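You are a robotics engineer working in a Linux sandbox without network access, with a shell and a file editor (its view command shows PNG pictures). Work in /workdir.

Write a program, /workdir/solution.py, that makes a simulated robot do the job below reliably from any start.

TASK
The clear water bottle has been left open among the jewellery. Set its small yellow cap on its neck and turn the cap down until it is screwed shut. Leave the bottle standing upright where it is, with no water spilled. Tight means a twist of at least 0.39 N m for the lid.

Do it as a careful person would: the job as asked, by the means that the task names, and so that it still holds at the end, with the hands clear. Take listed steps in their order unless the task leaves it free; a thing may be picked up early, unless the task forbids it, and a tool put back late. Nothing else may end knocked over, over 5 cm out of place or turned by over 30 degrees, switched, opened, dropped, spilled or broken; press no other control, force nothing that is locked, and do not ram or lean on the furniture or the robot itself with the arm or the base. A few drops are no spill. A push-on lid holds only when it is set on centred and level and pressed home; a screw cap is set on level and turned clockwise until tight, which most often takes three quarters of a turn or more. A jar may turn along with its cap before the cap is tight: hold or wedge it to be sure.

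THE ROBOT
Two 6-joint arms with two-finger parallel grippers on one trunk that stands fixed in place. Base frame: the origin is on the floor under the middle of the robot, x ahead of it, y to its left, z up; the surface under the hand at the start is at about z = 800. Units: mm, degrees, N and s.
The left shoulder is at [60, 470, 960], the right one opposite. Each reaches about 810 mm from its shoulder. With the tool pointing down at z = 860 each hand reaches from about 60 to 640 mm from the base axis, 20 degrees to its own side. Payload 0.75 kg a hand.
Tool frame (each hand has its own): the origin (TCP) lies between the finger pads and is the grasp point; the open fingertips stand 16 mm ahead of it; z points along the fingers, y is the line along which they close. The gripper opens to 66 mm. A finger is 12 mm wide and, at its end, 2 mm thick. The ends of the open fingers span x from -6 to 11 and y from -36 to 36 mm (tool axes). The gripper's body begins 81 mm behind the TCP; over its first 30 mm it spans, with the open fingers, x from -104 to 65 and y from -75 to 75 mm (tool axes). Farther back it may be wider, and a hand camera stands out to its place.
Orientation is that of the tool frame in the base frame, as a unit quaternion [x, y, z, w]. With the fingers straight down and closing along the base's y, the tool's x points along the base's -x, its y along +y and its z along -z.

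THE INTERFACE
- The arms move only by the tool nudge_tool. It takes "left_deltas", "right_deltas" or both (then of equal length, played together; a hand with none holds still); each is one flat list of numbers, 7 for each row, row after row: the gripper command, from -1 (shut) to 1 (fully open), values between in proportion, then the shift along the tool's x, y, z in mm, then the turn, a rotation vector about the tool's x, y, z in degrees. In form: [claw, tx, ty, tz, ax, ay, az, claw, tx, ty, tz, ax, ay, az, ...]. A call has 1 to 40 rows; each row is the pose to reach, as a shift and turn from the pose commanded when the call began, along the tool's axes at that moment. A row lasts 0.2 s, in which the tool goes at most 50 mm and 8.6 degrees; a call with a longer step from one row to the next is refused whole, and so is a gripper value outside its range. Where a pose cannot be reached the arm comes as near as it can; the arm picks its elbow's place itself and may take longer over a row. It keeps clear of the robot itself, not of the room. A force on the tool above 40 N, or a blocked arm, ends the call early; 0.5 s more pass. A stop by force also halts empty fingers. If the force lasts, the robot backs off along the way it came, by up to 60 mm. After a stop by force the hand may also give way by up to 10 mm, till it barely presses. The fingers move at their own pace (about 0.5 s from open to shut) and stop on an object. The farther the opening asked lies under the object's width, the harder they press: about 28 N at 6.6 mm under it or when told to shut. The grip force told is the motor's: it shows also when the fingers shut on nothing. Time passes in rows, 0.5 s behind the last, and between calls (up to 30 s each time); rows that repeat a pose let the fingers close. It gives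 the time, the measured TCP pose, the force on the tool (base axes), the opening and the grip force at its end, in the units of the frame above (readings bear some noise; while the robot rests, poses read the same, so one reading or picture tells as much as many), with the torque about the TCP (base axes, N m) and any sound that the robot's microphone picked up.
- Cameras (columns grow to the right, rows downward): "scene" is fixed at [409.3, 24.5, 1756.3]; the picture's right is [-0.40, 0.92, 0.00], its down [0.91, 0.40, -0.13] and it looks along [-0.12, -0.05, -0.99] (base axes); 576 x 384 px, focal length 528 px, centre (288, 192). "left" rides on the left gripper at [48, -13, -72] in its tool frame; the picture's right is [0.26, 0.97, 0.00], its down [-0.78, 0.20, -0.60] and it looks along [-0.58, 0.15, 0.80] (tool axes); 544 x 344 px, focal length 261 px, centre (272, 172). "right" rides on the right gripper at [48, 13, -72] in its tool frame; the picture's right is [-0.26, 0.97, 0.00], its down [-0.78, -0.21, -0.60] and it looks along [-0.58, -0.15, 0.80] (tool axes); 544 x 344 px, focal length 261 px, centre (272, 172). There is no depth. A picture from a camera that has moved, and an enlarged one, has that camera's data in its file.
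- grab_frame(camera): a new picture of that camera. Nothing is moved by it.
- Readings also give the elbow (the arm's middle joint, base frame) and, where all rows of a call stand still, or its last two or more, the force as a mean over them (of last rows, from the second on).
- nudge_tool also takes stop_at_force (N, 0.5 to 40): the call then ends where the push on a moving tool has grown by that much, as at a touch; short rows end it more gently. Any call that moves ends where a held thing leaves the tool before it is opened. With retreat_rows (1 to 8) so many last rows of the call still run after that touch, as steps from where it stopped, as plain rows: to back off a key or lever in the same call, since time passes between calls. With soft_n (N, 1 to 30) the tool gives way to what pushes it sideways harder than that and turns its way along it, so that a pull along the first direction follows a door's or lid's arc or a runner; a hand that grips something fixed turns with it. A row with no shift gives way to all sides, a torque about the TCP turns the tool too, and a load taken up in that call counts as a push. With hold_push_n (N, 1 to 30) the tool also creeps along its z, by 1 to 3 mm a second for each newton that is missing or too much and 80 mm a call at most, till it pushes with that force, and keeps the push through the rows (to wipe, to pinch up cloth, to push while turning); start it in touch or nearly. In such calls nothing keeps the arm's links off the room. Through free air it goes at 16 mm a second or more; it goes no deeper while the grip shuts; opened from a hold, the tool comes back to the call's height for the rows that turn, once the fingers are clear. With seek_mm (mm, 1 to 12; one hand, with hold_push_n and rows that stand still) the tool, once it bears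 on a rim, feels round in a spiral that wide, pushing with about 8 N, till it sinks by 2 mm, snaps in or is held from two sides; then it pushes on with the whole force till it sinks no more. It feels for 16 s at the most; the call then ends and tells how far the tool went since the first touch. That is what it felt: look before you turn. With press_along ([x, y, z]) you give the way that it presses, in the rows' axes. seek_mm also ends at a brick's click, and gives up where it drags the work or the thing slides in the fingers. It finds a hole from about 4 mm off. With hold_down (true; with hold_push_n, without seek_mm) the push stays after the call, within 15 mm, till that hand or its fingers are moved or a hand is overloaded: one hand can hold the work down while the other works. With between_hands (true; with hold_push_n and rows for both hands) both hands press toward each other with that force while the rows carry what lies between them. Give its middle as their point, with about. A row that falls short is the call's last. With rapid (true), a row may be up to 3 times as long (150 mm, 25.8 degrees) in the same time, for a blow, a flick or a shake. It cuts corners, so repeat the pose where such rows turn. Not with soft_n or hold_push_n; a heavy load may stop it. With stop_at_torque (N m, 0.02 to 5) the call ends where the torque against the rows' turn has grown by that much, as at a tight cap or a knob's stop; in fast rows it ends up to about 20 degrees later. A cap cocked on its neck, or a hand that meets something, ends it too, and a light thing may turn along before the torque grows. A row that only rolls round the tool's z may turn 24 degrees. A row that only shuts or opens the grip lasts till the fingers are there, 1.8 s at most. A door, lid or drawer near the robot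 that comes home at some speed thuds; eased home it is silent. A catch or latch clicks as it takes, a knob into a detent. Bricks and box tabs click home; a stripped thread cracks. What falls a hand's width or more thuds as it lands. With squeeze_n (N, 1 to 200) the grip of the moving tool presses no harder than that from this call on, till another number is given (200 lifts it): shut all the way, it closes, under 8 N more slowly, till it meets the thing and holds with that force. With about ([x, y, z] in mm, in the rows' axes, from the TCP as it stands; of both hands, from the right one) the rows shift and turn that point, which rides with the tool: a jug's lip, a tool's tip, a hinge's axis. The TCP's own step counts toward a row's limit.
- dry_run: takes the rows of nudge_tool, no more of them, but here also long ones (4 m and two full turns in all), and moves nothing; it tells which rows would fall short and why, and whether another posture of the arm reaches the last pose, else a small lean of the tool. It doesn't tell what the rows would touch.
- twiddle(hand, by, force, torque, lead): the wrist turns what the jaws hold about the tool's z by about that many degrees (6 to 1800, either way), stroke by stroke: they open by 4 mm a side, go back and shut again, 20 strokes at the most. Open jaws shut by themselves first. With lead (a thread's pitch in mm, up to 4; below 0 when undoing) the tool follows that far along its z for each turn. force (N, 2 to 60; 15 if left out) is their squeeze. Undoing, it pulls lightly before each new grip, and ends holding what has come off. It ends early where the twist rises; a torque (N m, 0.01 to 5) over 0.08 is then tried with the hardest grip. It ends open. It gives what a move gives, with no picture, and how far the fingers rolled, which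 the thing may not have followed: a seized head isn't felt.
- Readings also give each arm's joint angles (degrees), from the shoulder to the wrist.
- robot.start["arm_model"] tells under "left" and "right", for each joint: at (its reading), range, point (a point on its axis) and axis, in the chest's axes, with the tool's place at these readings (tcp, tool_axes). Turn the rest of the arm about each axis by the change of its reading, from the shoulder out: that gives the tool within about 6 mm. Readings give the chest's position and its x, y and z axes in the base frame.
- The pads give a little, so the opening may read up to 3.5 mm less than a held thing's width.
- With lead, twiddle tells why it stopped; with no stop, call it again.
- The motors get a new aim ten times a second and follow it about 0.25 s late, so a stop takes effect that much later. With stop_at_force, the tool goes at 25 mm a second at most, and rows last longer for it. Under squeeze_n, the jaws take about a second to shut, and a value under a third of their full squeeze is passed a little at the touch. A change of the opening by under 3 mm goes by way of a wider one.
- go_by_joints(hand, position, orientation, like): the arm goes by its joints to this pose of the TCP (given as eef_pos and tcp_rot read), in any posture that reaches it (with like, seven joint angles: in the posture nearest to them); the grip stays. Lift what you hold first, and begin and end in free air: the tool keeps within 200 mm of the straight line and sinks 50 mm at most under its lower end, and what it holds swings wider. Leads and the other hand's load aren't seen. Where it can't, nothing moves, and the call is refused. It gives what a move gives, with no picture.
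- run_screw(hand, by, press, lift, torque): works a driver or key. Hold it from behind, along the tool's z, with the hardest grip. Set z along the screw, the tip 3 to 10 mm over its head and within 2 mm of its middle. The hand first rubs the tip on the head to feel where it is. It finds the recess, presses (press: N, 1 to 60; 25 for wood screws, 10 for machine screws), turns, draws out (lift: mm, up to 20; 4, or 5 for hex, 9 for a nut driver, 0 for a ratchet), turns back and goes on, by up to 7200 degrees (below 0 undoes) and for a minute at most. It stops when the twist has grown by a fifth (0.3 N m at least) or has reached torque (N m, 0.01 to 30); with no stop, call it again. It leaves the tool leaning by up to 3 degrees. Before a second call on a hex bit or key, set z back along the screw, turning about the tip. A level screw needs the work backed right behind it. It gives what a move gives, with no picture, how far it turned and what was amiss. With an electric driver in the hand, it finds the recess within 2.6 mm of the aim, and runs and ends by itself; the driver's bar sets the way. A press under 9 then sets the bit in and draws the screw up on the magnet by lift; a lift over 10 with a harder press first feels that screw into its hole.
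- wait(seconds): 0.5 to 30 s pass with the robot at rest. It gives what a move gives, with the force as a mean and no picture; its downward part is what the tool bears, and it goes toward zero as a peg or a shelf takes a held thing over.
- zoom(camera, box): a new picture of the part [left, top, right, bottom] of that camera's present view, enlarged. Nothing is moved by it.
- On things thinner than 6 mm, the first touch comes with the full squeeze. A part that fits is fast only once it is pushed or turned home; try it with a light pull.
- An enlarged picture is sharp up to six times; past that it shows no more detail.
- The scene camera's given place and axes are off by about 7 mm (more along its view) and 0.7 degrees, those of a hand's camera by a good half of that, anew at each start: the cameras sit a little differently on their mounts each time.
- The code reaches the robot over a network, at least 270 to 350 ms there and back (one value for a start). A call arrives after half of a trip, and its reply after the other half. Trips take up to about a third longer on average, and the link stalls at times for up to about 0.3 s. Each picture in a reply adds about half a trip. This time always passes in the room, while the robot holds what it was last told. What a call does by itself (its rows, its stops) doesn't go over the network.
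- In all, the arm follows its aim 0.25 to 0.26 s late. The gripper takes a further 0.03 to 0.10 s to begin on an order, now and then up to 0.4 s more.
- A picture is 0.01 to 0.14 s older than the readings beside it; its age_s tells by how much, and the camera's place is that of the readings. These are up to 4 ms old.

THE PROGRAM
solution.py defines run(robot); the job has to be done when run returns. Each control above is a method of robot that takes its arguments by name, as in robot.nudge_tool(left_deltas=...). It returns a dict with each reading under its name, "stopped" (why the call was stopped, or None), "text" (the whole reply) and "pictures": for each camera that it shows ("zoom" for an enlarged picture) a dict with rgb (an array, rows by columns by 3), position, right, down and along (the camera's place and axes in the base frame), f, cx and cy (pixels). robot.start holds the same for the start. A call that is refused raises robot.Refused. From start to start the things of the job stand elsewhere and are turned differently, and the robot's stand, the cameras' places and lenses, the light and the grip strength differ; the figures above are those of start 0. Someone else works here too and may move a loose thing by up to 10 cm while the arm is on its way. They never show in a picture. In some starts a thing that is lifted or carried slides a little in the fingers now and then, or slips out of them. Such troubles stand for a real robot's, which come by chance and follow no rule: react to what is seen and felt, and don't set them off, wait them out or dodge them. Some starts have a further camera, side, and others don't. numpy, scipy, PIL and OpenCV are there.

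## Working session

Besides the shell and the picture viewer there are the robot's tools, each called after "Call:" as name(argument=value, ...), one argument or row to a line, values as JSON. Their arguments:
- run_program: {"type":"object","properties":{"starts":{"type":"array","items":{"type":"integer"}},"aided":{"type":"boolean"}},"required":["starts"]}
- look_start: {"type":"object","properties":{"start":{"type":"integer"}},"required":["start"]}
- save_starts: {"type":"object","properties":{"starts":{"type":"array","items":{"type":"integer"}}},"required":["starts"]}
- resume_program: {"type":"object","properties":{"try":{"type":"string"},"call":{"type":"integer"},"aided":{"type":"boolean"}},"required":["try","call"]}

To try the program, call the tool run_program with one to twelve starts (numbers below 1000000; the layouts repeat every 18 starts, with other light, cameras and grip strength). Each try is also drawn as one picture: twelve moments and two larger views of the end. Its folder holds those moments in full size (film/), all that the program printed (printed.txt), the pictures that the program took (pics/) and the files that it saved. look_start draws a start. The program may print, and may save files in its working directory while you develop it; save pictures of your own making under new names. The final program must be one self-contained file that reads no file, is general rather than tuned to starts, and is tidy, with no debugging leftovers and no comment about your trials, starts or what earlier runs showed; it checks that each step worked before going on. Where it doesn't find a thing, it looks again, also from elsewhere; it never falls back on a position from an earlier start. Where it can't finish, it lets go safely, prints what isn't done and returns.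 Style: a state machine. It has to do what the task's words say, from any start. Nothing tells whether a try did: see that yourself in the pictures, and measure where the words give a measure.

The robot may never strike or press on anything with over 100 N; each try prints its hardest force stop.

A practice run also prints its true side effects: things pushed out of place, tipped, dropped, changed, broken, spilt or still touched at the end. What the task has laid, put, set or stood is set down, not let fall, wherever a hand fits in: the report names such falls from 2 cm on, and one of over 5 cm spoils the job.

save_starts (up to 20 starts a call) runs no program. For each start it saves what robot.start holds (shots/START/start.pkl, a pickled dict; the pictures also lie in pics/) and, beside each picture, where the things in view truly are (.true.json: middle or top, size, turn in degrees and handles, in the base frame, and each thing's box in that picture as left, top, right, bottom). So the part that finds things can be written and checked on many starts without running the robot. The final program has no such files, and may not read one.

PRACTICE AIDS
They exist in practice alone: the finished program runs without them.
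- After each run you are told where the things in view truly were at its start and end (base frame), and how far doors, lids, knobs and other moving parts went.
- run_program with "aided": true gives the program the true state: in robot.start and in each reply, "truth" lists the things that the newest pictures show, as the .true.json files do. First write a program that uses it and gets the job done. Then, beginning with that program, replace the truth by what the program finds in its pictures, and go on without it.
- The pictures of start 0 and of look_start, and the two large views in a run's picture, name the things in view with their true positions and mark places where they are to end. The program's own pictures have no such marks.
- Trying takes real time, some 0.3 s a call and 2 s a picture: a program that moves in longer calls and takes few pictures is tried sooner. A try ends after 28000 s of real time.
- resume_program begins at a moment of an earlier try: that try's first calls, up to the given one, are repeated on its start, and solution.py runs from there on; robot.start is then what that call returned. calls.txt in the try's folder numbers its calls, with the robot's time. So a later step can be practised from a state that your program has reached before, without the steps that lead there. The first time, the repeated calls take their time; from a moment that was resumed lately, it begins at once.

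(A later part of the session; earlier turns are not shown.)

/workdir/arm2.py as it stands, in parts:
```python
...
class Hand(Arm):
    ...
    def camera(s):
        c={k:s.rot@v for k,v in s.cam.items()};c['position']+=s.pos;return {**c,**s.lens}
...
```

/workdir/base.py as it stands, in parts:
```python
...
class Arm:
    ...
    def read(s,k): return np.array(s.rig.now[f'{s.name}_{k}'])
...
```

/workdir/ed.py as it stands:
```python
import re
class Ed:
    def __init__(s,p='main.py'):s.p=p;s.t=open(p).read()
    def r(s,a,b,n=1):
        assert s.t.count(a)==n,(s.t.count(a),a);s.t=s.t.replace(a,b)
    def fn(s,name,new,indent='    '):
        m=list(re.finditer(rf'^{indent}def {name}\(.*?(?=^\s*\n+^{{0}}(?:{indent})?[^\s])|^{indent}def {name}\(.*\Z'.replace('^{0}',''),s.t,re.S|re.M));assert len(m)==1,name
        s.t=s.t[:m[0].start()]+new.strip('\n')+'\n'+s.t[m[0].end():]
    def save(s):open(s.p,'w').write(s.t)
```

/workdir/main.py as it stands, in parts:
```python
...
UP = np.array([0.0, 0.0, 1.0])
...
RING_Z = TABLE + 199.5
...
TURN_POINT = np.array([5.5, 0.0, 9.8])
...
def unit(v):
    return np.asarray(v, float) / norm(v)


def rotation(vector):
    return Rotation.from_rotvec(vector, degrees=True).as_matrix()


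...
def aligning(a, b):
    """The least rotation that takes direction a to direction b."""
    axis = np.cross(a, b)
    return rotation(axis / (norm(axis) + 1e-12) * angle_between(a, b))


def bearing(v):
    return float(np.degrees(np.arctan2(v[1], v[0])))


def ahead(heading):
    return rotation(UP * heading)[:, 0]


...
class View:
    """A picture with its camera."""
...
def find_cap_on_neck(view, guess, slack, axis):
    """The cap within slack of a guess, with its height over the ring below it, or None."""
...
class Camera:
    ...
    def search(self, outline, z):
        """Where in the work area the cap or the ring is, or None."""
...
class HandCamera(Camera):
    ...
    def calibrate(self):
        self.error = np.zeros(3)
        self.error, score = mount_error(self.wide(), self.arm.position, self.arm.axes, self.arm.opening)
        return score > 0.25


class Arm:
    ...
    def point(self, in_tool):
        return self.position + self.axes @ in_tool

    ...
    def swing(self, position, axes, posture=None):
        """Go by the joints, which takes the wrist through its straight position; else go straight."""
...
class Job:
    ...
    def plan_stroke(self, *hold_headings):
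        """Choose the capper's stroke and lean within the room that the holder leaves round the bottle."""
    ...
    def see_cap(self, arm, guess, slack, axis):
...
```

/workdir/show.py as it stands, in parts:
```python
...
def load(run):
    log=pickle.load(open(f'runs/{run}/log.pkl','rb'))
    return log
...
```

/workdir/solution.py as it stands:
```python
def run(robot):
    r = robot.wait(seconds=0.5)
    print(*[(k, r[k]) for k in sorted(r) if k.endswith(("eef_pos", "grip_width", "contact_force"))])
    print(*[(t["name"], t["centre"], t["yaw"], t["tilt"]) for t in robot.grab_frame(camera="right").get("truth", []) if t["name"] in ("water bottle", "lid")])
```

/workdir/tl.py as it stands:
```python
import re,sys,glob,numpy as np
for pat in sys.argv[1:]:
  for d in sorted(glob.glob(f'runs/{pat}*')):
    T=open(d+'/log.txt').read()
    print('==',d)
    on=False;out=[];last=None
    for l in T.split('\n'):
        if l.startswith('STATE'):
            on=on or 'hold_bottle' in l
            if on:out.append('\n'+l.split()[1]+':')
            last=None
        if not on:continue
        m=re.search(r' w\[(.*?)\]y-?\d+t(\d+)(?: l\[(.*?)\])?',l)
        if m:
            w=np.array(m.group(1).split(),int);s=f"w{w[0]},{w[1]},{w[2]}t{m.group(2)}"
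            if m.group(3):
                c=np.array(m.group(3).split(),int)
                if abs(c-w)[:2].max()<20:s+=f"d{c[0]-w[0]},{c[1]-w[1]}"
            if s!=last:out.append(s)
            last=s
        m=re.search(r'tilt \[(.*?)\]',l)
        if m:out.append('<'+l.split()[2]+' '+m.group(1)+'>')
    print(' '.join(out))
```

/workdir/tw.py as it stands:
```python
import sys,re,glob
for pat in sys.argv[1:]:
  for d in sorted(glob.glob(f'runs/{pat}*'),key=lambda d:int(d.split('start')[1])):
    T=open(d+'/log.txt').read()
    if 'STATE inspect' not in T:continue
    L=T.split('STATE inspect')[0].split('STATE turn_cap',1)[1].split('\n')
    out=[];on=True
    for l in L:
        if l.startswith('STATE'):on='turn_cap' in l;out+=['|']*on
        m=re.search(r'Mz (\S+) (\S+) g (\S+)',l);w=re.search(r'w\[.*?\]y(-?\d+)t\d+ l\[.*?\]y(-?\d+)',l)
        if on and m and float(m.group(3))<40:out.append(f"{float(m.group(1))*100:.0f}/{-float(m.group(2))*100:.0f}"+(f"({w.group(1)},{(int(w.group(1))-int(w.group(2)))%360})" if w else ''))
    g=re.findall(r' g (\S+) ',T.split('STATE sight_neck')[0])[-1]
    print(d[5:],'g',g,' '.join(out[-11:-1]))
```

```bash
cd /workdir && python - <<'E'
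import re,glob
for d in sorted(glob.glob('runs/02[689]_*')+glob.glob('runs/031*')):
    T=open(d+'/log.txt').read()
    if 'STATE sight_neck' not in T:continue
    l=[x for x in T.split('STATE sight_neck')[0].split('\n') if x.startswith('#')][-1]
    R=[x.split('\n')[1] for x in T.split('STATE regrip')[1:]]
    f=lambda x:re.search(r' F \[\S+ \S+ (\S+)\]',x).group(1)
    mid=T.split('STATE sight_neck',1)[1].split('STATE regrip')[0]
    print(d[5:],f(l),f(R[0]),'swings',mid.count('SWING'),end=' | ')
E
echo; awk '/STATE seat_cap/,/STATE turn_cap/' runs/028_start4700/log.txt | grep -B2 -A12 SWING | cut -c1-330 | head -30; echo; grep -B4 -A3 -m1 SWING runs/028_start4700/log.txt | cut -c1-200; grep -A1 -m1 'STATE sight_neck' runs/028_start*/log.txt | grep '#' | cut -c1-150
```

```text
026_start128 11 8 swings 0 | 026_start129 12 10 swings 0 | 026_start131 2 6 swings 0 | 026_start132 10 8 swings 1 | 026_start135 13 8 swings 0 | 026_start136 13 10 swings 0 | 026_start137 11 8 swings 0 | 026_start139 9 4 swings 0 | 026_start140 2 6 swings 0 | 026_start141 13 12 swings 0 | 026_start142 12 9 swings 1 | 026_start143 12 9 swings 0 | 028_start1003 9 6 swings 1 | 028_start123457 11 -1 swings 0 | 028_start15016 13 5 swings 0 | 028_start2024 11 9 swings 0 | 028_start23456 11 2 swings 0 | 028_start3511 14 12 swings 1 | 028_start4700 10 1 swings 0 | 028_start48212 12 10 swings 0 | 028_start500002 14 4 swings 0 | 028_start77777 12 10 swings 1 | 028_start900005 3 3 swings 0 | 028_start9001 14 5 swings 0 | 029_start15016 10 2 swings 0 | 029_start500002 11 8 swings 0 | 031_start204 9 6 swings 0 | 

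#23 36.3 l [510.8 200.2 1072.2] miss [-1.9 3.2 -1.4] e [3.7 -2.5 -9.] h-40 F [16 -9 3] Mz 0.06 -0.09 g 30.2 q [27 6 91 14 40 -20] w[528 60 906]y-178t0 l[510 193 1055]y-89t4
 p12 left cap_ [512.6 199.4 1056.8] d [-1.5 2.3 -3.2] tilt [3.6 -0.6] 0.90 0.93 tool [9.5 0.7 12.3]
 p12 left cap_ [512.8 199. 1051.5] d [-1.3 1.9 -8.5] tilt [-10.8 4.5] v 0.59 0.46 tool [12.9 0.6 16.3]
STATE hold_bottle 36.3 turned 0 twist 0.00 heads 74 -7 -77 drift [0. 0. 0.]
SWING
#25 41.3 r [403.2 -78.4 1017.3] e [102.7 151.3 -122.7] h49 F [3 2 7] Mz 0.02 0.03 g 65.9 q [49 12 126 0 -47 0] w[528 60 906]y-178t0 l[510 194 1054]y-89t4
 p13 scene ring [535.2 74.5 1032.3] d [1.1 -0.5 32.8] tilt [-1. -0.] 0.99 1.00
#27 43.8 r [505.2 -34.5 985.4] miss [2.8 1.1 -14.1] e [-2.8 0.6 -7.6] h73 F [-13 -8 4] Mz -0.30 0.00 g 65.9 q [32 35 93 -56 -52 42] w[528 60 906]y-178t0 l[510 195 1054]y-89t4
runs/028_start1003/log.txt-#49 76.2 l [564. 231.2 1076.8] miss [-1.7 1.2 9.4] e [-0.9 -0.7 -1.7] h-35 F [3 -2 7] Mz -0.11 0.02 g 30.0 q [22 12 83 14 4
runs/028_start123457/log.txt-#37 61.8 l [545.7 226.2 1073.6] miss [-1.9 0.6 8.1] e [-0.5 2.4 7.6] h-35 F [3 -1 7] Mz -0.10 -0.10 g 30.5 q [24 9 88 13 
runs/028_start15016/log.txt-#41 62.0 r [434.5 -220.2 1063.8] miss [1. 0.8 -2.3] e [1.7 2.6 -7.2] h44 F [12 7 4] Mz 0.12 0.05 g 30.7 q [29 -8 109 19 36
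runs/028_start2024/log.txt-#38 64.2 l [458.2 186. 1071.1] miss [0.7 0.8 4.2] e [0. 1.6 7.6] h-44 F [2 0 7] Mz -0.12 -0.23 g 30.6 q [32 -1 101 15 36 -2
runs/028_start23456/log.txt-#41 65.9 l [505.2 185. 1064.] miss [-1.8 1.3 -1.5] e [0.4 2.6 7.8] h-41 F [3 0 6] Mz -0.13 -0.18 g 30.6 q [30 6 92 13 37 -
runs/028_start3511/log.txt-#38 60.7 l [415.3 126.2 1065.9] miss [1.6 0.7 0.3] e [-0. 3. 8.] h-53 F [1 -1 6] Mz -0.13 -0.15 g 30.4 q [40 0 100 16 36 -2
runs/028_start4700/log.txt-#41 64.7 l [509.2 195.4 1067.3] miss [-2.2 -0.1 0.7] e [-1. 0.9 7.4] h-40 F [3 0 8] Mz -0.10 -0.13 g 30.2 q [28 6 92 13 38 
runs/028_start48212/log.txt-#41 61.5 l [465.1 178.4 1076.9] miss [5.5 -1.3 10.9] e [0.5 -0.2 -18.8] h-44 F [2 0 -5] Mz -0.03 -0.17 g 30.4 q [32 0 99 1
runs/028_start500002/log.txt-#44 66.6 l [459.5 253.1 1063.5] miss [-1.1 1.2 -3.4] e [-1.2 -1. 1.9] h-39 F [2 -2 8] Mz -0.12 -0.13 g 30.2 q [24 -7 108 
runs/028_start77777/log.txt-#39 62.0 l [424.6 200.9 1064.8] miss [1.6 -0.9 -1.2] e [-0.7 1.5 7.6] h-46 F [0 1 4] Mz -0.02 -0.13 g 30.4 q [32 -7 109 16
runs/028_start900005/log.txt-#44 68.6 l [589.4 199.2 1068.3] miss [-0.5 0.1 1.6] e [1. 1.6 4.2] h-34 F [5 -1 8] Mz -0.11 -0.33 g 30.4 q [25 19 73 10 4
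runs/028_start9001/log.txt-#43 66.0 l [410.9 153.8 1067.9] miss [3.8 -1.9 1.8] e [-0.9 2. 7.1] h-51 F [2 1 6] Mz -0.14 -0.07 g 30.3 q [38 -4 106 16 34
```

```bash
cd /workdir && cmp main.py final_v1.py && cp main.py solution.py && cat > exp_lean.py <<'E'

def EXP(j):
    j.capper,j.holder=j.arms
    j.capper.claw=0.8
    j.bottle=np.array([474.,163.,RING_Z])
    j.capper.camera.calibrate()
    for a in j.arms:a.easy_posture=[45,0,0,90,0,70,0]
    j.plan_stroke(j.holder.heading)
    j.hold_command=j.holder.command
    j.at_bottle=j.on_neck=True
    j.cap_height=13.5
    j.axis=UP
    j.ring=j.capper.point(TURN_POINT)+32*ahead(j.capper.heading)-30*UP
    j.capper.swing(*j.capper.pose,j.capper.posture) if SYNC else None
    j.see_cap(j.capper,j.ring+13.5*UP,14.0,UP)
    s=j.regrip
    while s.__name__!='finish':s=s()
SYNC=True
E
cat main.py hook.py exp_lean.py > solution.py
```

```text
(no output)
```

Call:
resume_program(
  try="030_start204",
  call=63,
  aided=true,
)

```text
start 204: the program ran to its end; ended at 241 s after 109 calls; force stops 0; side effects: water bottle is still touched; picture: runs/038_start204/film.png
truly, at the start (base frame, mm): water bottle middle [474.0, 163.0, 906.0], turned 154.0 degrees; lid middle [420.0, -80.0, 806.0], turned -90.0 degrees
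truly, at the end (base frame, mm): water bottle middle [480.0, 165.0, 908.0], turned 149.0 degrees; lid middle [479.0, 157.0, 1011.0], turned 4.0 degrees; cleaning basket middle [780.0, 235.0, 824.0], turned -90.0 degrees; rose gold butterfly bracelet chain middle [646.0, -143.0, 844.0]; silver butterfly bracelet chain middle [684.0, -144.0, 846.0]; rose gold butterfly bracelet middle [649.0, -182.0, 854.0], turned -88.0 degrees; bracelet display block middle [668.0, -182.0, 827.0], turned -90.0 degrees; silver butterfly bracelet middle [686.0, -181.0, 854.0], turned -88.0 degrees; white ring dish middle [860.0, 110.0, 809.0], turned -90.0 degrees; cleaner lid middle [807.0, 420.0, 894.0], turned to -0.0 degrees (shut 0.0, open 105.0); ultrasonic cleaner middle [795.0, 420.0, 845.0], turned -90.0 degrees; silver butterfly bracelet chain middle [686.0, -219.0, 846.0]
truly, parts that move: cleaner start key slides from 0 (shut) to 2 (open) mm: -0 at the start, -0 to -0 on the way, -0 at the end; cleaner lid turns from 0 (shut) to 105 (open) degrees: -0 at the start, -0 to -0 on the way, -0 at the end
```

```bash
cd /workdir && python tl.py 038 && python - <<'E'
import pickle,cv2,numpy as np,main as M
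np.set_printoptions(precision=1,suppress=True)
for e in pickle.load(open('runs/038_start204/log.pkl','rb')):
    if 'neck' not in e:continue
    p=dict(e['pic']);p['rgb']=cv2.imdecode(p['rgb'],-1)
    s=M.find_cap_on_neck(M.View(p),*e['neck'])
    A=M.Rotation.from_quat(e['now']['left_tcp_rot']).as_matrix()
    print(e['call'],round(M.bearing(np.cross(A[:,1],M.UP))),s and s.centre,s and np.degrees(s.axis[:2]))
E
awk '/STATE turn_cap/{n++} n==2' runs/038_start204/log.txt | cut -c1-200 | head -14
```

```text
== runs/038_start204

3 -38 [ 487.6  168.3 1004.3] [1.9 0.5]
6 -78 [ 484.1  161.1 1019.6] [2.1 3.4]
8 3 [ 489.1  178.3 1004.1] [ 2.5 -1.8]
10 4 [ 487.7  176.2 1004.8] [ 2.6 -1.3]
12 3 [ 487.5  176.  1004.8] [ 2.6 -1.2]
27 -79 [ 483.4  158.3 1018.3] [ 2.2 -0.2]
29 3 [ 489.1  175.3 1003.1] [ 2.1 -4.6]
31 3 [ 488.1  173.2 1004.5] [ 2.1 -4.4]
33 4 [ 488.4  173.3 1004.7] [ 2.2 -4.5]
35 3 [ 487.9  173.3 1004.3] [ 2.3 -4.4]
37 4 [ 488.4  173.5 1004.3] [ 2.1 -4.4]
52 -78 [ 483.4  158.2 1017.4] [ 1.7 -0.9]
54 4 [ 488.   175.1 1002.4] [ 2.  -4.7]
56 4 [ 487.5  173.4 1003.8] [ 2.  -4.5]
58 3 [ 488.3  173.5 1003.8] [ 2.  -4.7]
60 3 [ 487.9  173.6 1003.7] [ 2.1 -4.5]
62 3 [ 488.5  173.6 1003.8] [ 2.  -4.6]
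64 3 [ 487.7  173.6 1003.4] [ 2.2 -4.6]
66 3 [ 488.   173.6 1003.5] [ 2.  -4.5]
81 -79 [ 483.   157.1 1017.3] [ 1.2 -1.9]
83 3 [ 487.6  173.4 1001.3] [ 1.9 -6.1]
85 4 [ 487.   171.7 1003.2] [ 2.1 -6. ]
87 3 [ 487.4  172.  1003.2] [ 1.7 -6. ]
89 3 [ 487.4  172.  1003.2] [ 2. -6.]
91 3 [ 487.6  172.1 1003.1] [ 1.9 -6. ]
104 -37 [ 486.7  165.1 1002.4] [ 1.4 -4. ]
STATE turn_cap 157.2 turned 82 twist 0.01 heads 82 3 -79 drift [0.1 0.2 -0.2]
#39 158.5 l [484.2 174.3 1013.9] miss [1.3 2. 1.8] e [2.8 -0. -16.7] h-7 F [12 -12 2] Mz 0.24 -0.13 g 30.7 q [45 12 94 -38 47 56] w[480 163 907]y154t2 l[480 160 1013]y-175t2
#40 159.7 l [484.4 173.7 1013.8] miss [1.8 3. -0.4] e [3.4 1. -19.3] h-17 F [15 -12 0] Mz 0.22 -0.31 g 30.7 q [42 10 96 -29 40 41] w[480 163 907]y154t2 l[480 160 1013]y175t2
#41 160.9 l [483.4 171.4 1014.1] miss [1. 2.5 -2.2] e [2.6 0.3 -21.5] h-28 F [15 -10 2] Mz 0.15 -0.17 g 30.7 q [38 8 98 -14 35 18] w[480 164 907]y154t3 l[479 159 1013]y164t3
#42 162.1 l [482.6 168.4 1015.6] miss [0.3 1.4 -2.8] e [-2.7 2.3 -11.2] h-39 F [-12 7 -2] Mz 0.09 -0.11 g 30.7 q [35 8 97 4 35 -7] w[480 164 908]y154t3 l[479 159 1013]y154t3
#43 163.3 l [482.5 165.5 1017.9] miss [0.2 0.5 -2.5] e [-2.8 1.3 -11.] h-50 F [-14 8 0] Mz 0.15 -0.06 g 30.7 q [31 9 95 19 39 -30] w[480 164 908]y154t3 l[480 158 1013]y144t4
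#44 164.6 l [482.6 163.6 1020.9] miss [0.3 0.7 -1.6] e [-2.7 1.5 -10.] h-61 F [-13 7 1] Mz 0.23 -0.10 g 30.7 q [28 12 92 30 46 -48] w[480 164 908]y154t3 l[480 158 1012]y133t4
#45 165.8 l [483.3 162.4 1023.5] miss [0.9 1.9 -1.] e [-2. 2.4 -9.2] h-72 F [-14 7 0] Mz 0.26 -0.05 g 30.7 q [26 15 86 35 56 -61] w[480 164 908]y154t4 l[481 158 1012]y123t4
#46 166.8 l [483.9 162.1 1024.5] miss [1.4 2.7 -0.9] e [-1.4 3.1 -9.1] h-77 F [-15 7 0] Mz 0.23 -0.07 g 30.7 q [24 17 83 37 60 -66] w[481 164 908]y154t4 l[481 158 1012]y118t4
#47 167.8 l [483.7 162.2 1024.3] miss [-0.2 0.1 -0.7] e [-0.8 0.3 -18.2] h-78 F [-8 4 -3] Mz 0.24 -0.02 g 30.7 q [25 17 83 36 60 -65] w[481 164 908]y154t4 l[481 158 1012]y117t4
#48 169.3 l [483.8 162.1 1024.7] e [-0.7 0.2 -17.8] h-77 F [-1 2 -6] Mz 0.10 0.09 g 59.7 q [25 17 83 36 60 -65] w[480 164 908]y154t4 l[481 158 1012]y117t4
#49 170.6 l [473.5 194. 1039.7] miss [-1.6 0.5 -0.3] e [0.4 -1.9 -18.2] h-77 F [16 -6 3] Mz -0.29 0.08 g 59.7 q [20 11 91 44 59 -74] w[480 164 908]y154t4 l[481 158 1012]y117t4
STATE regrip 170.6 turned 164 twist 0.01 heads 82 3 -79 drift [0.1 0.2 -0.2]
#50 171.6 r [453. 170.8 951.1] e [0.4 0.2 1.7] h84 F [0 1 1] Mz 0.03 -0.22 g 47.6 q [50 63 46 -61 -40 51] w[480 164 908]y154t4 l[481 158 1012]y117t4
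```

```bash
cd /workdir && python - <<'E'
from ed import Ed
e=Ed()
e.r("""        self.drift = np.zeros(3)            # how the neck seems to move for a degree of the capper's heading
""","""        self.drift = np.zeros(3)            # how the neck seems to move for a degree of the capper's heading
        self.sway = np.zeros(3)             # and how its axis seems to tip
""",1)
e.r("""        before, swing = self.ring, heading - self.capper.heading
        self.ring = before + self.drift * swing
""","""        ring, axis, swing = self.ring, self.axis, heading - self.capper.heading
        self.ring, self.axis = ring + self.drift * swing, unit(axis + self.sway * swing)
""",1)
e.r("""                    self.drift += ((self.ring - before) / swing - self.drift) * min(abs(swing) / 35, 1)
""","""                    weight = min(abs(swing) / 35, 1)
                    self.drift += ((self.ring - ring) / swing - self.drift) * weight
                    self.sway += ((self.axis - axis) / swing - self.sway) * weight
""",1)
e.r("""        pivot, start_axes = arm.point(self.held), arm.axes
""","""        pivot, start_axes, start_axis = arm.point(self.held), arm.axes, self.axis
""",1)
e.r("""            axes = rotation(-self.axis * angle) @ start_axes
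""","""            self.axis = unit(start_axis - self.sway * angle)
            axes = aligning(start_axis, self.axis) @ rotation(-start_axis * angle) @ start_axes
""",1)
e.save()
E
cat main.py hook.py exp_lean.py > solution.py
```

```text
(no output)
```

Call:
resume_program(
  try="030_start204",
  call=63,
  aided=true,
)

```text
start 204: the program ran to its end; ended at 274 s after 133 calls; force stops 0; side effects: water bottle is still touched; picture: runs/039_start204/film.png
truly, at the start (base frame, mm): water bottle middle [474.0, 163.0, 906.0], turned 154.0 degrees; lid middle [420.0, -80.0, 806.0], turned -90.0 degrees
truly, at the end (base frame, mm): water bottle middle [476.0, 163.0, 907.0], turned 145.0 degrees; lid middle [477.0, 163.0, 1010.0], turned -7.0 degrees; green ring dish middle [600.0, 290.0, 809.0], turned -90.0 degrees; cleaning basket middle [780.0, 235.0, 824.0], turned -90.0 degrees; rose gold butterfly bracelet chain middle [646.0, -143.0, 844.0]; silver butterfly bracelet chain middle [684.0, -144.0, 846.0]; rose gold butterfly bracelet middle [649.0, -182.0, 854.0], turned -88.0 degrees; bracelet display block middle [668.0, -182.0, 827.0], turned -90.0 degrees; silver butterfly bracelet middle [686.0, -181.0, 854.0], turned -88.0 degrees; white ring dish middle [860.0, 110.0, 809.0], turned -90.0 degrees; cleaner lid middle [807.0, 420.0, 894.0], turned to -0.0 degrees (shut 0.0, open 105.0); ultrasonic cleaner middle [795.0, 420.0, 845.0], turned -90.0 degrees
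truly, parts that move: cleaner lid turns from 0 (shut) to 105 (open) degrees: -0 at the start, -0 to -0 on the way, -0 at the end; cleaner start key slides from 0 (shut) to 2 (open) mm: -0 at the start, -0 to -0 on the way, -0 at the end
```

```bash
cd /workdir && python tl.py 039; grep STATE runs/039_start204/log.txt | cut -c1-60
```

```text
== runs/039_start204

STATE regrip 106.2 turned 0 twist 0.00 heads 82 3 -79 drift 
STATE turn_cap 128.1 turned 0 twist 0.00 heads 82 3 -79 drif
STATE regrip 141.9 turned 82 twist 0.10 heads 82 3 -79 drift
STATE turn_cap 159.1 turned 82 twist 0.10 heads 82 3 -79 dri
STATE regrip 172.8 turned 164 twist 0.10 heads 82 3 -79 drif
STATE turn_cap 196.0 turned 164 twist 0.10 heads 82 3 -79 dr
STATE regrip 209.8 turned 246 twist 0.10 heads 82 3 -79 drif
STATE turn_cap 226.7 turned 246 twist 0.10 heads 82 3 -79 dr
STATE regrip 239.6 turned 292 twist 0.43 heads 82 3 -79 drif
STATE turn_cap 265.5 turned 292 twist 0.43 heads 82 3 -79 dr
STATE inspect 272.1 turned 307 twist 0.64 heads 82 3 -79 dri
```

```bash
cd /workdir && cat main.py hook.py > solution.py
```

```text
(no output)
```

Call:
run_program(
  starts=[119,121,142,141,1003,900005,77777,2024],
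  aided=true,
)

```text
start 119: the program ran to its end; ended at 237 s after 166 calls; force stops 0; side effects: none; picture: runs/040_start119/film.png
truly, at the start (base frame, mm): water bottle middle [495.0, 173.0, 906.0], turned 92.0 degrees; lid middle [370.0, -80.0, 806.0], turned -90.0 degrees; green ring dish middle [550.0, 290.0, 809.0], turned -90.0 degrees; rose gold butterfly bracelet chain middle [596.0, -143.0, 844.0]; scale tare key middle [498.0, 414.0, 819.0], slid to -0.0 (shut 0.0, open 2.0)
truly, at the end (base frame, mm): water bottle middle [494.0, 174.0, 906.0], turned 92.0 degrees; lid middle [494.0, 174.0, 1010.0], turned 7.0 degrees; rose gold marquise ring middle [529.0, -360.0, 820.0], turned -88.0 degrees; rose gold butterfly bracelet chain middle [599.0, -220.0, 844.0]; pearl sprig ring middle [552.0, -359.0, 820.0], turned -88.0 degrees; gold bar ring middle [510.0, -423.0, 820.0], turned -91.0 degrees; silver knot ring middle [581.0, -291.0, 820.0], turned -92.0 degrees; dull gold band middle [535.0, 305.0, 805.0], turned -80.0 degrees; scale tare key middle [498.0, 414.0, 819.0], slid to -0.0 (shut 0.0, open 2.0); rose gold spiral ring middle [572.0, -358.0, 819.0], turned -88.0 degrees; rose gold bar ring middle [531.0, -424.0, 820.0], turned -91.0 degrees; green ring dish middle [550.0, 290.0, 809.0], turned -90.0 degrees; shell ring tray middle [564.0, -359.0, 811.0], turned -88.0 degrees; dull silver twist ring middle [562.0, 272.0, 805.0], turned -30.0 degrees; knot ring tray middle [594.0, -292.0, 811.0], turned -91.0 degrees; rose gold wreath ring middle [552.0, -422.0, 819.0], turned -91.0 degrees
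truly, parts that move: scale tare key slides from 0 (shut) to 2 (open) mm: -0 at the start, -0 to -0 on the way, -0 at the end; cleaner start key slides from 0 (shut) to 2 (open) mm: -0 at the start, -0 to -0 on the way, -0 at the end; cleaner lid turns from 0 (shut) to 105 (open) degrees: -0 at the start, -0 to -0 on the way, -0 at the end
Done: the cap is screwed home, turned 279 degrees to 0.51 N m.

start 121: the program ran to its end; ended at 341 s after 235 calls; force stops 0; side effects: none; picture: runs/040_start121/film.png
truly, at the start (base frame, mm): water bottle middle [581.0, 111.0, 906.0], turned 51.0 degrees; lid middle [420.0, -80.0, 806.0], turned -90.0 degrees
truly, at the end (base frame, mm): water bottle middle [581.0, 112.0, 906.0], turned 51.0 degrees; lid middle [581.0, 112.0, 1010.0], turned 8.0 degrees; rose gold marquise ring middle [580.0, -359.0, 820.0], turned -88.0 degrees; dull gold band middle [585.0, 305.0, 805.0], turned -80.0 degrees; scale tare key middle [548.0, 414.0, 819.0], slid to -0.0 (shut 0.0, open 2.0); green ring dish middle [600.0, 290.0, 809.0], turned -90.0 degrees; rose gold butterfly bracelet chain middle [649.0, -220.0, 844.0]; gold bar ring middle [560.0, -423.0, 820.0], turned -91.0 degrees
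truly, parts that move: scale tare key slides from 0 (shut) to 2 (open) mm: -0 at the start, -0 to -0 on the way, -0 at the end; cleaner start key slides from 0 (shut) to 2 (open) mm: -0 at the start, -0 to -0 on the way, -0 at the end; cleaner lid turns from 0 (shut) to 105 (open) degrees: -0 at the start, -0 to -0 on the way, -0 at the end
Done: the cap is screwed home, turned 261 degrees to 0.49 N m.

start 142: the program ran to its end; ended at 264 s after 185 calls; force stops 0; side effects: none; picture: runs/040_start142/film.png
truly, at the start (base frame, mm): water bottle middle [486.0, 126.0, 906.0], turned 85.0 degrees; lid middle [370.0, -80.0, 806.0], turned -90.0 degrees
truly, at the end (base frame, mm): water bottle middle [488.0, 127.0, 906.0], turned 85.0 degrees; lid middle [488.0, 127.0, 1010.0], turned -14.0 degrees; rose gold marquise ring middle [530.0, -359.0, 820.0], turned -88.0 degrees; dull gold band middle [535.0, 305.0, 805.0], turned -80.0 degrees; pearl sprig ring middle [552.0, -358.0, 820.0], turned -88.0 degrees; scale tare key middle [498.0, 414.0, 819.0], slid to -0.0 (shut 0.0, open 2.0); green ring dish middle [550.0, 290.0, 809.0], turned -90.0 degrees; gold bar ring middle [510.0, -423.0, 820.0], turned -91.0 degrees; dull silver twist ring middle [562.0, 272.0, 805.0], turned -30.0 degrees; rose gold bar ring middle [531.0, -423.0, 820.0], turned -91.0 degrees; rose gold spiral ring middle [573.0, -358.0, 819.0], turned -88.0 degrees; shell ring tray middle [564.0, -359.0, 811.0], turned -88.0 degrees; knot ring tray middle [594.0, -292.0, 811.0], turned -91.0 degrees; rose gold wreath ring middle [552.0, -422.0, 819.0], turned -91.0 degrees; bracelet display block middle [618.0, -182.0, 827.0], turned -90.0 degrees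; white shell ring middle [594.0, -358.0, 819.0], turned -88.0 degrees
truly, parts that move: scale tare key slides from 0 (shut) to 2 (open) mm: -0 at the start, -0 to -0 on the way, -0 at the end; cleaner start key slides from 0 (shut) to 2 (open) mm: -0 at the start, -0 to -0 on the way, -0 at the end; cleaner lid turns from 0 (shut) to 105 (open) degrees: -0 at the start, -0 to -0 on the way, -0 at the end
Done: the cap is screwed home, turned 282 degrees to 0.49 N m.

start 141: the program ran to its end; ended at 271 s after 187 calls; force stops 0; side effects: none; picture: runs/040_start141/film.png
truly, at the start (base frame, mm): water bottle middle [477.0, -88.0, 907.0], turned -114.0 degrees; lid middle [370.0, -130.0, 806.0], turned -90.0 degrees; scale tare key middle [498.0, 364.0, 819.0], slid to -0.0 (shut 0.0, open 2.0); jewellery scale middle [545.0, 400.0, 811.0], turned -90.0 degrees; dull gold band middle [535.0, 255.0, 805.0], turned -80.0 degrees; rose gold butterfly bracelet chain middle [596.0, -193.0, 844.0]; green ring dish middle [550.0, 240.0, 809.0], turned -90.0 degrees; cleaner start key middle [681.0, 318.0, 834.0], slid to -0.0 (shut 0.0, open 2.0); dull silver twist ring middle [562.0, 222.0, 805.0], turned -30.0 degrees; cleaner lid middle [757.0, 370.0, 894.0], turned to -0.0 degrees (shut 0.0, open 105.0); bracelet display block middle [618.0, -232.0, 827.0], turned -90.0 degrees
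truly, at the end (base frame, mm): water bottle middle [478.0, -90.0, 907.0], turned -118.0 degrees; lid middle [475.0, -90.0, 1011.0], turned 24.0 degrees; scale tare key middle [498.0, 364.0, 819.0], slid to -0.0 (shut 0.0, open 2.0); dull gold band middle [535.0, 255.0, 805.0], turned -80.0 degrees; green ring dish middle [550.0, 240.0, 809.0], turned -90.0 degrees; dull silver twist ring middle [562.0, 222.0, 805.0], turned -30.0 degrees; rose gold knot ring middle [559.0, -341.0, 820.0], turned -91.0 degrees; rose gold marquise ring middle [530.0, -409.0, 820.0], turned -88.0 degrees; silver knot ring middle [581.0, -340.0, 820.0], turned -92.0 degrees; bracelet display block middle [618.0, -232.0, 827.0], turned -90.0 degrees; pearl sprig ring middle [552.0, -409.0, 820.0], turned -88.0 degrees; silver butterfly bracelet chain middle [636.0, -269.0, 846.0]; jewellery scale middle [545.0, 400.0, 811.0], turned -90.0 degrees
truly, parts that move: scale tare key slides from 0 (shut) to 2 (open) mm: -0 at the start, -0 to -0 on the way, -0 at the end; cleaner start key slides from 0 (shut) to 2 (open) mm: -0 at the start, -0 to -0 on the way, -0 at the end; cleaner lid turns from 0 (shut) to 105 (open) degrees: -0 at the start, -0 to -0 on the way, -0 at the end; cleaning drawer slides from 0 (shut) to 280 (open) mm: 0 at the start, 0 to 0 on the way, 0 at the end
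Done: the cap is screwed home, turned 282 degrees to 0.51 N m.

start 1003: the program ran to its end; ended at 330 s after 226 calls; force stops 0; side effects: none; picture: runs/040_start1003/film.png
truly, at the start (base frame, mm): water bottle middle [581.0, 111.0, 906.0], turned 51.0 degrees; lid middle [420.0, -80.0, 806.0], turned -90.0 degrees
truly, at the end (base frame, mm): water bottle middle [581.0, 112.0, 906.0], turned 52.0 degrees; lid middle [581.0, 112.0, 1010.0], turned -9.0 degrees; rose gold marquise ring middle [580.0, -359.0, 820.0], turned -88.0 degrees; dull gold band middle [585.0, 305.0, 805.0], turned -80.0 degrees; scale tare key middle [548.0, 414.0, 819.0], slid to -0.0 (shut 0.0, open 2.0); green ring dish middle [600.0, 290.0, 809.0], turned -90.0 degrees; rose gold butterfly bracelet chain middle [649.0, -220.0, 844.0]
truly, parts that move: scale tare key slides from 0 (shut) to 2 (open) mm: -0 at the start, -0 to -0 on the way, -0 at the end; cleaner start key slides from 0 (shut) to 2 (open) mm: -0 at the start, -0 to -0 on the way, -0 at the end; cleaner lid turns from 0 (shut) to 105 (open) degrees: -0 at the start, -0 to -0 on the way, -0 at the end
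Done: the cap is screwed home, turned 280 degrees to 0.60 N m.

start 900005: the program ran to its end; ended at 364 s after 258 calls; force stops 0; side effects: none; picture: runs/040_start900005/film.png
truly, at the start (base frame, mm): water bottle middle [618.0, 89.0, 906.0], turned 115.0 degrees; lid middle [370.0, -80.0, 806.0], turned -90.0 degrees; dull gold band middle [535.0, 305.0, 805.0], turned -80.0 degrees; green ring dish middle [550.0, 290.0, 809.0], turned -90.0 degrees; dull silver twist ring middle [562.0, 272.0, 805.0], turned -30.0 degrees; scale tare key middle [498.0, 414.0, 819.0], slid to -0.0 (shut 0.0, open 2.0); rose gold butterfly bracelet middle [599.0, -182.0, 854.0], turned -88.0 degrees
truly, at the end (base frame, mm): water bottle middle [619.0, 89.0, 906.0], turned 103.0 degrees; lid middle [619.0, 89.0, 1010.0], turned -6.0 degrees; rose gold marquise ring middle [530.0, -359.0, 820.0], turned -88.0 degrees; rose gold butterfly bracelet middle [599.0, -182.0, 854.0], turned -88.0 degrees; dull gold band middle [535.0, 305.0, 805.0], turned -80.0 degrees; pearl sprig ring middle [552.0, -358.0, 820.0], turned -88.0 degrees; scale tare key middle [498.0, 414.0, 819.0], slid to -0.0 (shut 0.0, open 2.0); green ring dish middle [550.0, 290.0, 809.0], turned -90.0 degrees; gold bar ring middle [510.0, -423.0, 820.0], turned -91.0 degrees; dull silver twist ring middle [562.0, 272.0, 805.0], turned -30.0 degrees; rose gold spiral ring middle [573.0, -358.0, 819.0], turned -88.0 degrees; rose gold bar ring middle [531.0, -423.0, 820.0], turned -91.0 degrees; shell ring tray middle [564.0, -359.0, 811.0], turned -88.0 degrees; silver butterfly bracelet middle [636.0, -181.0, 854.0], turned -88.0 degrees; knot ring tray middle [594.0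, -292.0, 811.0], turned -91.0 degrees; rose gold wreath ring middle [552.0, -422.0, 819.0], turned -91.0 degrees
truly, parts that move: scale tare key slides from 0 (shut) to 2 (open) mm: -0 at the start, -0 to -0 on the way, -0 at the end; cleaner start key slides from 0 (shut) to 2 (open) mm: -0 at the start, -0 to -0 on the way, -0 at the end; cleaner lid turns from 0 (shut) to 105 (open) degrees: -0 at the start, -0 to -0 on the way, -0 at the end
Done: the cap is screwed home, turned 307 degrees to 0.48 N m.

start 77777: the program ran to its end; ended at 238 s after 162 calls; force stops 0; side effects: none; picture: runs/040_start77777/film.png
truly, at the start (base frame, mm): water bottle middle [443.0, 82.0, 906.0], turned 32.0 degrees; lid middle [370.0, -30.0, 806.0], turned -90.0 degrees; rose gold butterfly bracelet middle [599.0, -132.0, 854.0], turned -88.0 degrees; rose gold butterfly bracelet chain middle [599.0, -170.0, 844.0]
truly, at the end (base frame, mm): water bottle middle [444.0, 83.0, 906.0], turned 32.0 degrees; lid middle [444.0, 83.0, 1010.0], turned -41.0 degrees; rose gold marquise ring middle [530.0, -309.0, 820.0], turned -88.0 degrees; gold bar ring middle [510.0, -373.0, 820.0], turned -91.0 degrees; pearl sprig ring middle [552.0, -308.0, 820.0], turned -88.0 degrees; rose gold bar ring middle [531.0, -373.0, 820.0], turned -91.0 degrees; rose gold butterfly bracelet chain middle [599.0, -170.0, 844.0]; rose gold butterfly bracelet middle [599.0, -132.0, 854.0], turned -88.0 degrees; rose gold spiral ring middle [573.0, -308.0, 819.0], turned -88.0 degrees; shell ring tray middle [564.0, -309.0, 811.0], turned -88.0 degrees; rose gold wreath ring middle [552.0, -372.0, 819.0], turned -91.0 degrees; dull gold band middle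 [535.0, 355.0, 805.0], turned -80.0 degrees; wreath ring tray middle [545.0, -375.0, 811.0], turned -91.0 degrees; green ring dish middle [550.0, 340.0, 809.0], turned -90.0 degrees; dull silver twist ring middle [562.0, 322.0, 805.0], turned -30.0 degrees; knot ring tray middle [594.0, -242.0, 811.0], turned -91.0 degrees
truly, parts that move: cleaner start key slides from 0 (shut) to 2 (open) mm: -0 at the start, -0 to -0 on the way, -0 at the end
Done: the cap is screwed home, turned 283 degrees to 0.48 N m.

start 2024: the program ran to its end; ended at 248 s after 164 calls; force stops 0; side effects: none; picture: runs/040_start2024/film.png
truly, at the start (base frame, mm): water bottle middle [469.0, 62.0, 907.0], turned -119.0 degrees; lid middle [370.0, -30.0, 806.0], turned -90.0 degrees; rose gold butterfly bracelet middle [599.0, -132.0, 854.0], turned -88.0 degrees; rose gold butterfly bracelet chain middle [596.0, -93.0, 844.0]; rose gold knot ring middle [559.0, -241.0, 820.0], turned -91.0 degrees; rose gold marquise ring middle [530.0, -309.0, 820.0], turned -88.0 degrees; cleaning drawer middle [403.0, 140.0, 699.0], slid to 0.0 (shut 0.0, open 280.0); silver knot ring middle [581.0, -240.0, 820.0], turned -92.0 degrees
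truly, at the end (base frame, mm): water bottle middle [470.0, 64.0, 907.0], turned -119.0 degrees; lid middle [468.0, 64.0, 1010.0], turned -29.0 degrees; rose gold marquise ring middle [530.0, -309.0, 820.0], turned -88.0 degrees; gold bar ring middle [510.0, -373.0, 820.0], turned -91.0 degrees; rose gold knot ring middle [559.0, -241.0, 820.0], turned -91.0 degrees; pearl sprig ring middle [552.0, -309.0, 820.0], turned -88.0 degrees; rose gold bar ring middle [531.0, -374.0, 820.0], turned -91.0 degrees; silver knot ring middle [581.0, -240.0, 820.0], turned -92.0 degrees; rose gold butterfly bracelet chain middle [599.0, -170.0, 844.0]; rose gold butterfly bracelet middle [599.0, -132.0, 854.0], turned -88.0 degrees; rose gold spiral ring middle [573.0, -308.0, 819.0], turned -88.0 degrees; shell ring tray middle [564.0, -309.0, 811.0], turned -88.0 degrees; rose gold wreath ring middle [552.0, -372.0, 819.0], turned -91.0 degrees; wreath ring tray middle [545.0, -375.0, 811.0], turned -91.0 degrees; rose gold blossom ring middle [602.0, -242.0, 819.0], turned -91.0 degrees; white shell ring middle [594.0, -308.0, 819.0], turned -88.0 degrees
truly, parts that move: cleaning drawer slides from 0 (shut) to 280 (open) mm: 0 at the start, 0 to 0 on the way, 0 at the end; cleaner start key slides from 0 (shut) to 2 (open) mm: -0 at the start, -0 to -0 on the way, -0 at the end
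Done: the cap is screwed home, turned 287 degrees to 0.48 N m.
```

```bash
cd /workdir && cp main.py solution.py && python tw.py 040; python - <<'E'
import re,glob
for d in sorted(glob.glob('runs/040_*')):
    T=open(d+'/log.txt').read()
    t=[int(x) for x in re.findall(r' w\[.*?\]y-?\d+t(\d+)',T)]
    print(d[5:],'lean',max(t),'strokes',T.count('STATE turn_cap'),'regrips',T.count('STATE regrip'),end=' | ')
E
```

```text
040_start119 g 51.5 22/4(93,20) 22/1(93,31) 23/13(93,42) 8/-0(93,42) | 27/16(93,52) 22/26(93,63) 39/20(92,72) 84/48(92,82) 94/70(92,86)
040_start121 g 47.6 | 16/6(52,353) 21/5(52,5) 23/2(52,16) -31/-3(52,16) | 18/6(52,26) 55/41(52,37) 71/50(52,41) 85/55(51,44)
040_start141 g 47.4 22/6(-117,182) -15/-17(-117,182) | 19/-12(-117,192) 44/18(-117,203) 61/17(-117,206) 63/17(-117,210) 57/24(-118,212) 78/34(-118,216) 83/49(-118,219)
040_start142 g 51.4 20/-17(85,62) -6/-8(85,62) | 16/34(85,71) 45/24(85,82) 56/34(85,85) 65/32(85,89) 73/35(85,93) 71/54(85,96) 77/36(85,100)
040_start1003 g 50.7 46/1(52,11) | 30/4(52,22) 30/11(52,33) 56/29(52,44) 74/41(52,48) 16/14(52,48) | 96/60(52,58) 99/70(52,62)
040_start2024 g 51.3 17/-3(-118,231) 25/-13(-118,236) -26/-12(-118,236) | 18/10(-118,247) 45/26(-118,258) 53/27(-118,262) 62/39(-118,266) 72/48(-119,268) 73/42(-119,271)
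040_start77777 g 50.6 22/-1(32,42) 27/-13(32,49) 35/6(32,49) | 50/17(32,59) 57/8(32,63) 62/29(32,67) 72/22(32,71) 80/27(32,73) 72/35(32,73)
040_start900005 g 48.6 | 6/17(110,78) 43/2(110,88) 65/25(109,97) 87/21(108,99) 72/30(108,99) | 77/33(105,105) 79/33(104,107) 93/53(103,109)
040_start1003 lean 1 strokes 8 regrips 8 | 040_start119 lean 2 strokes 4 regrips 4 | 040_start121 lean 1 strokes 8 regrips 8 | 040_start141 lean 2 strokes 4 regrips 5 | 040_start142 lean 1 strokes 4 regrips 5 | 040_start2024 lean 1 strokes 4 regrips 4 | 040_start77777 lean 0 strokes 4 regrips 4 | 040_start900005 lean 2 strokes 9 regrips 9 | 
```

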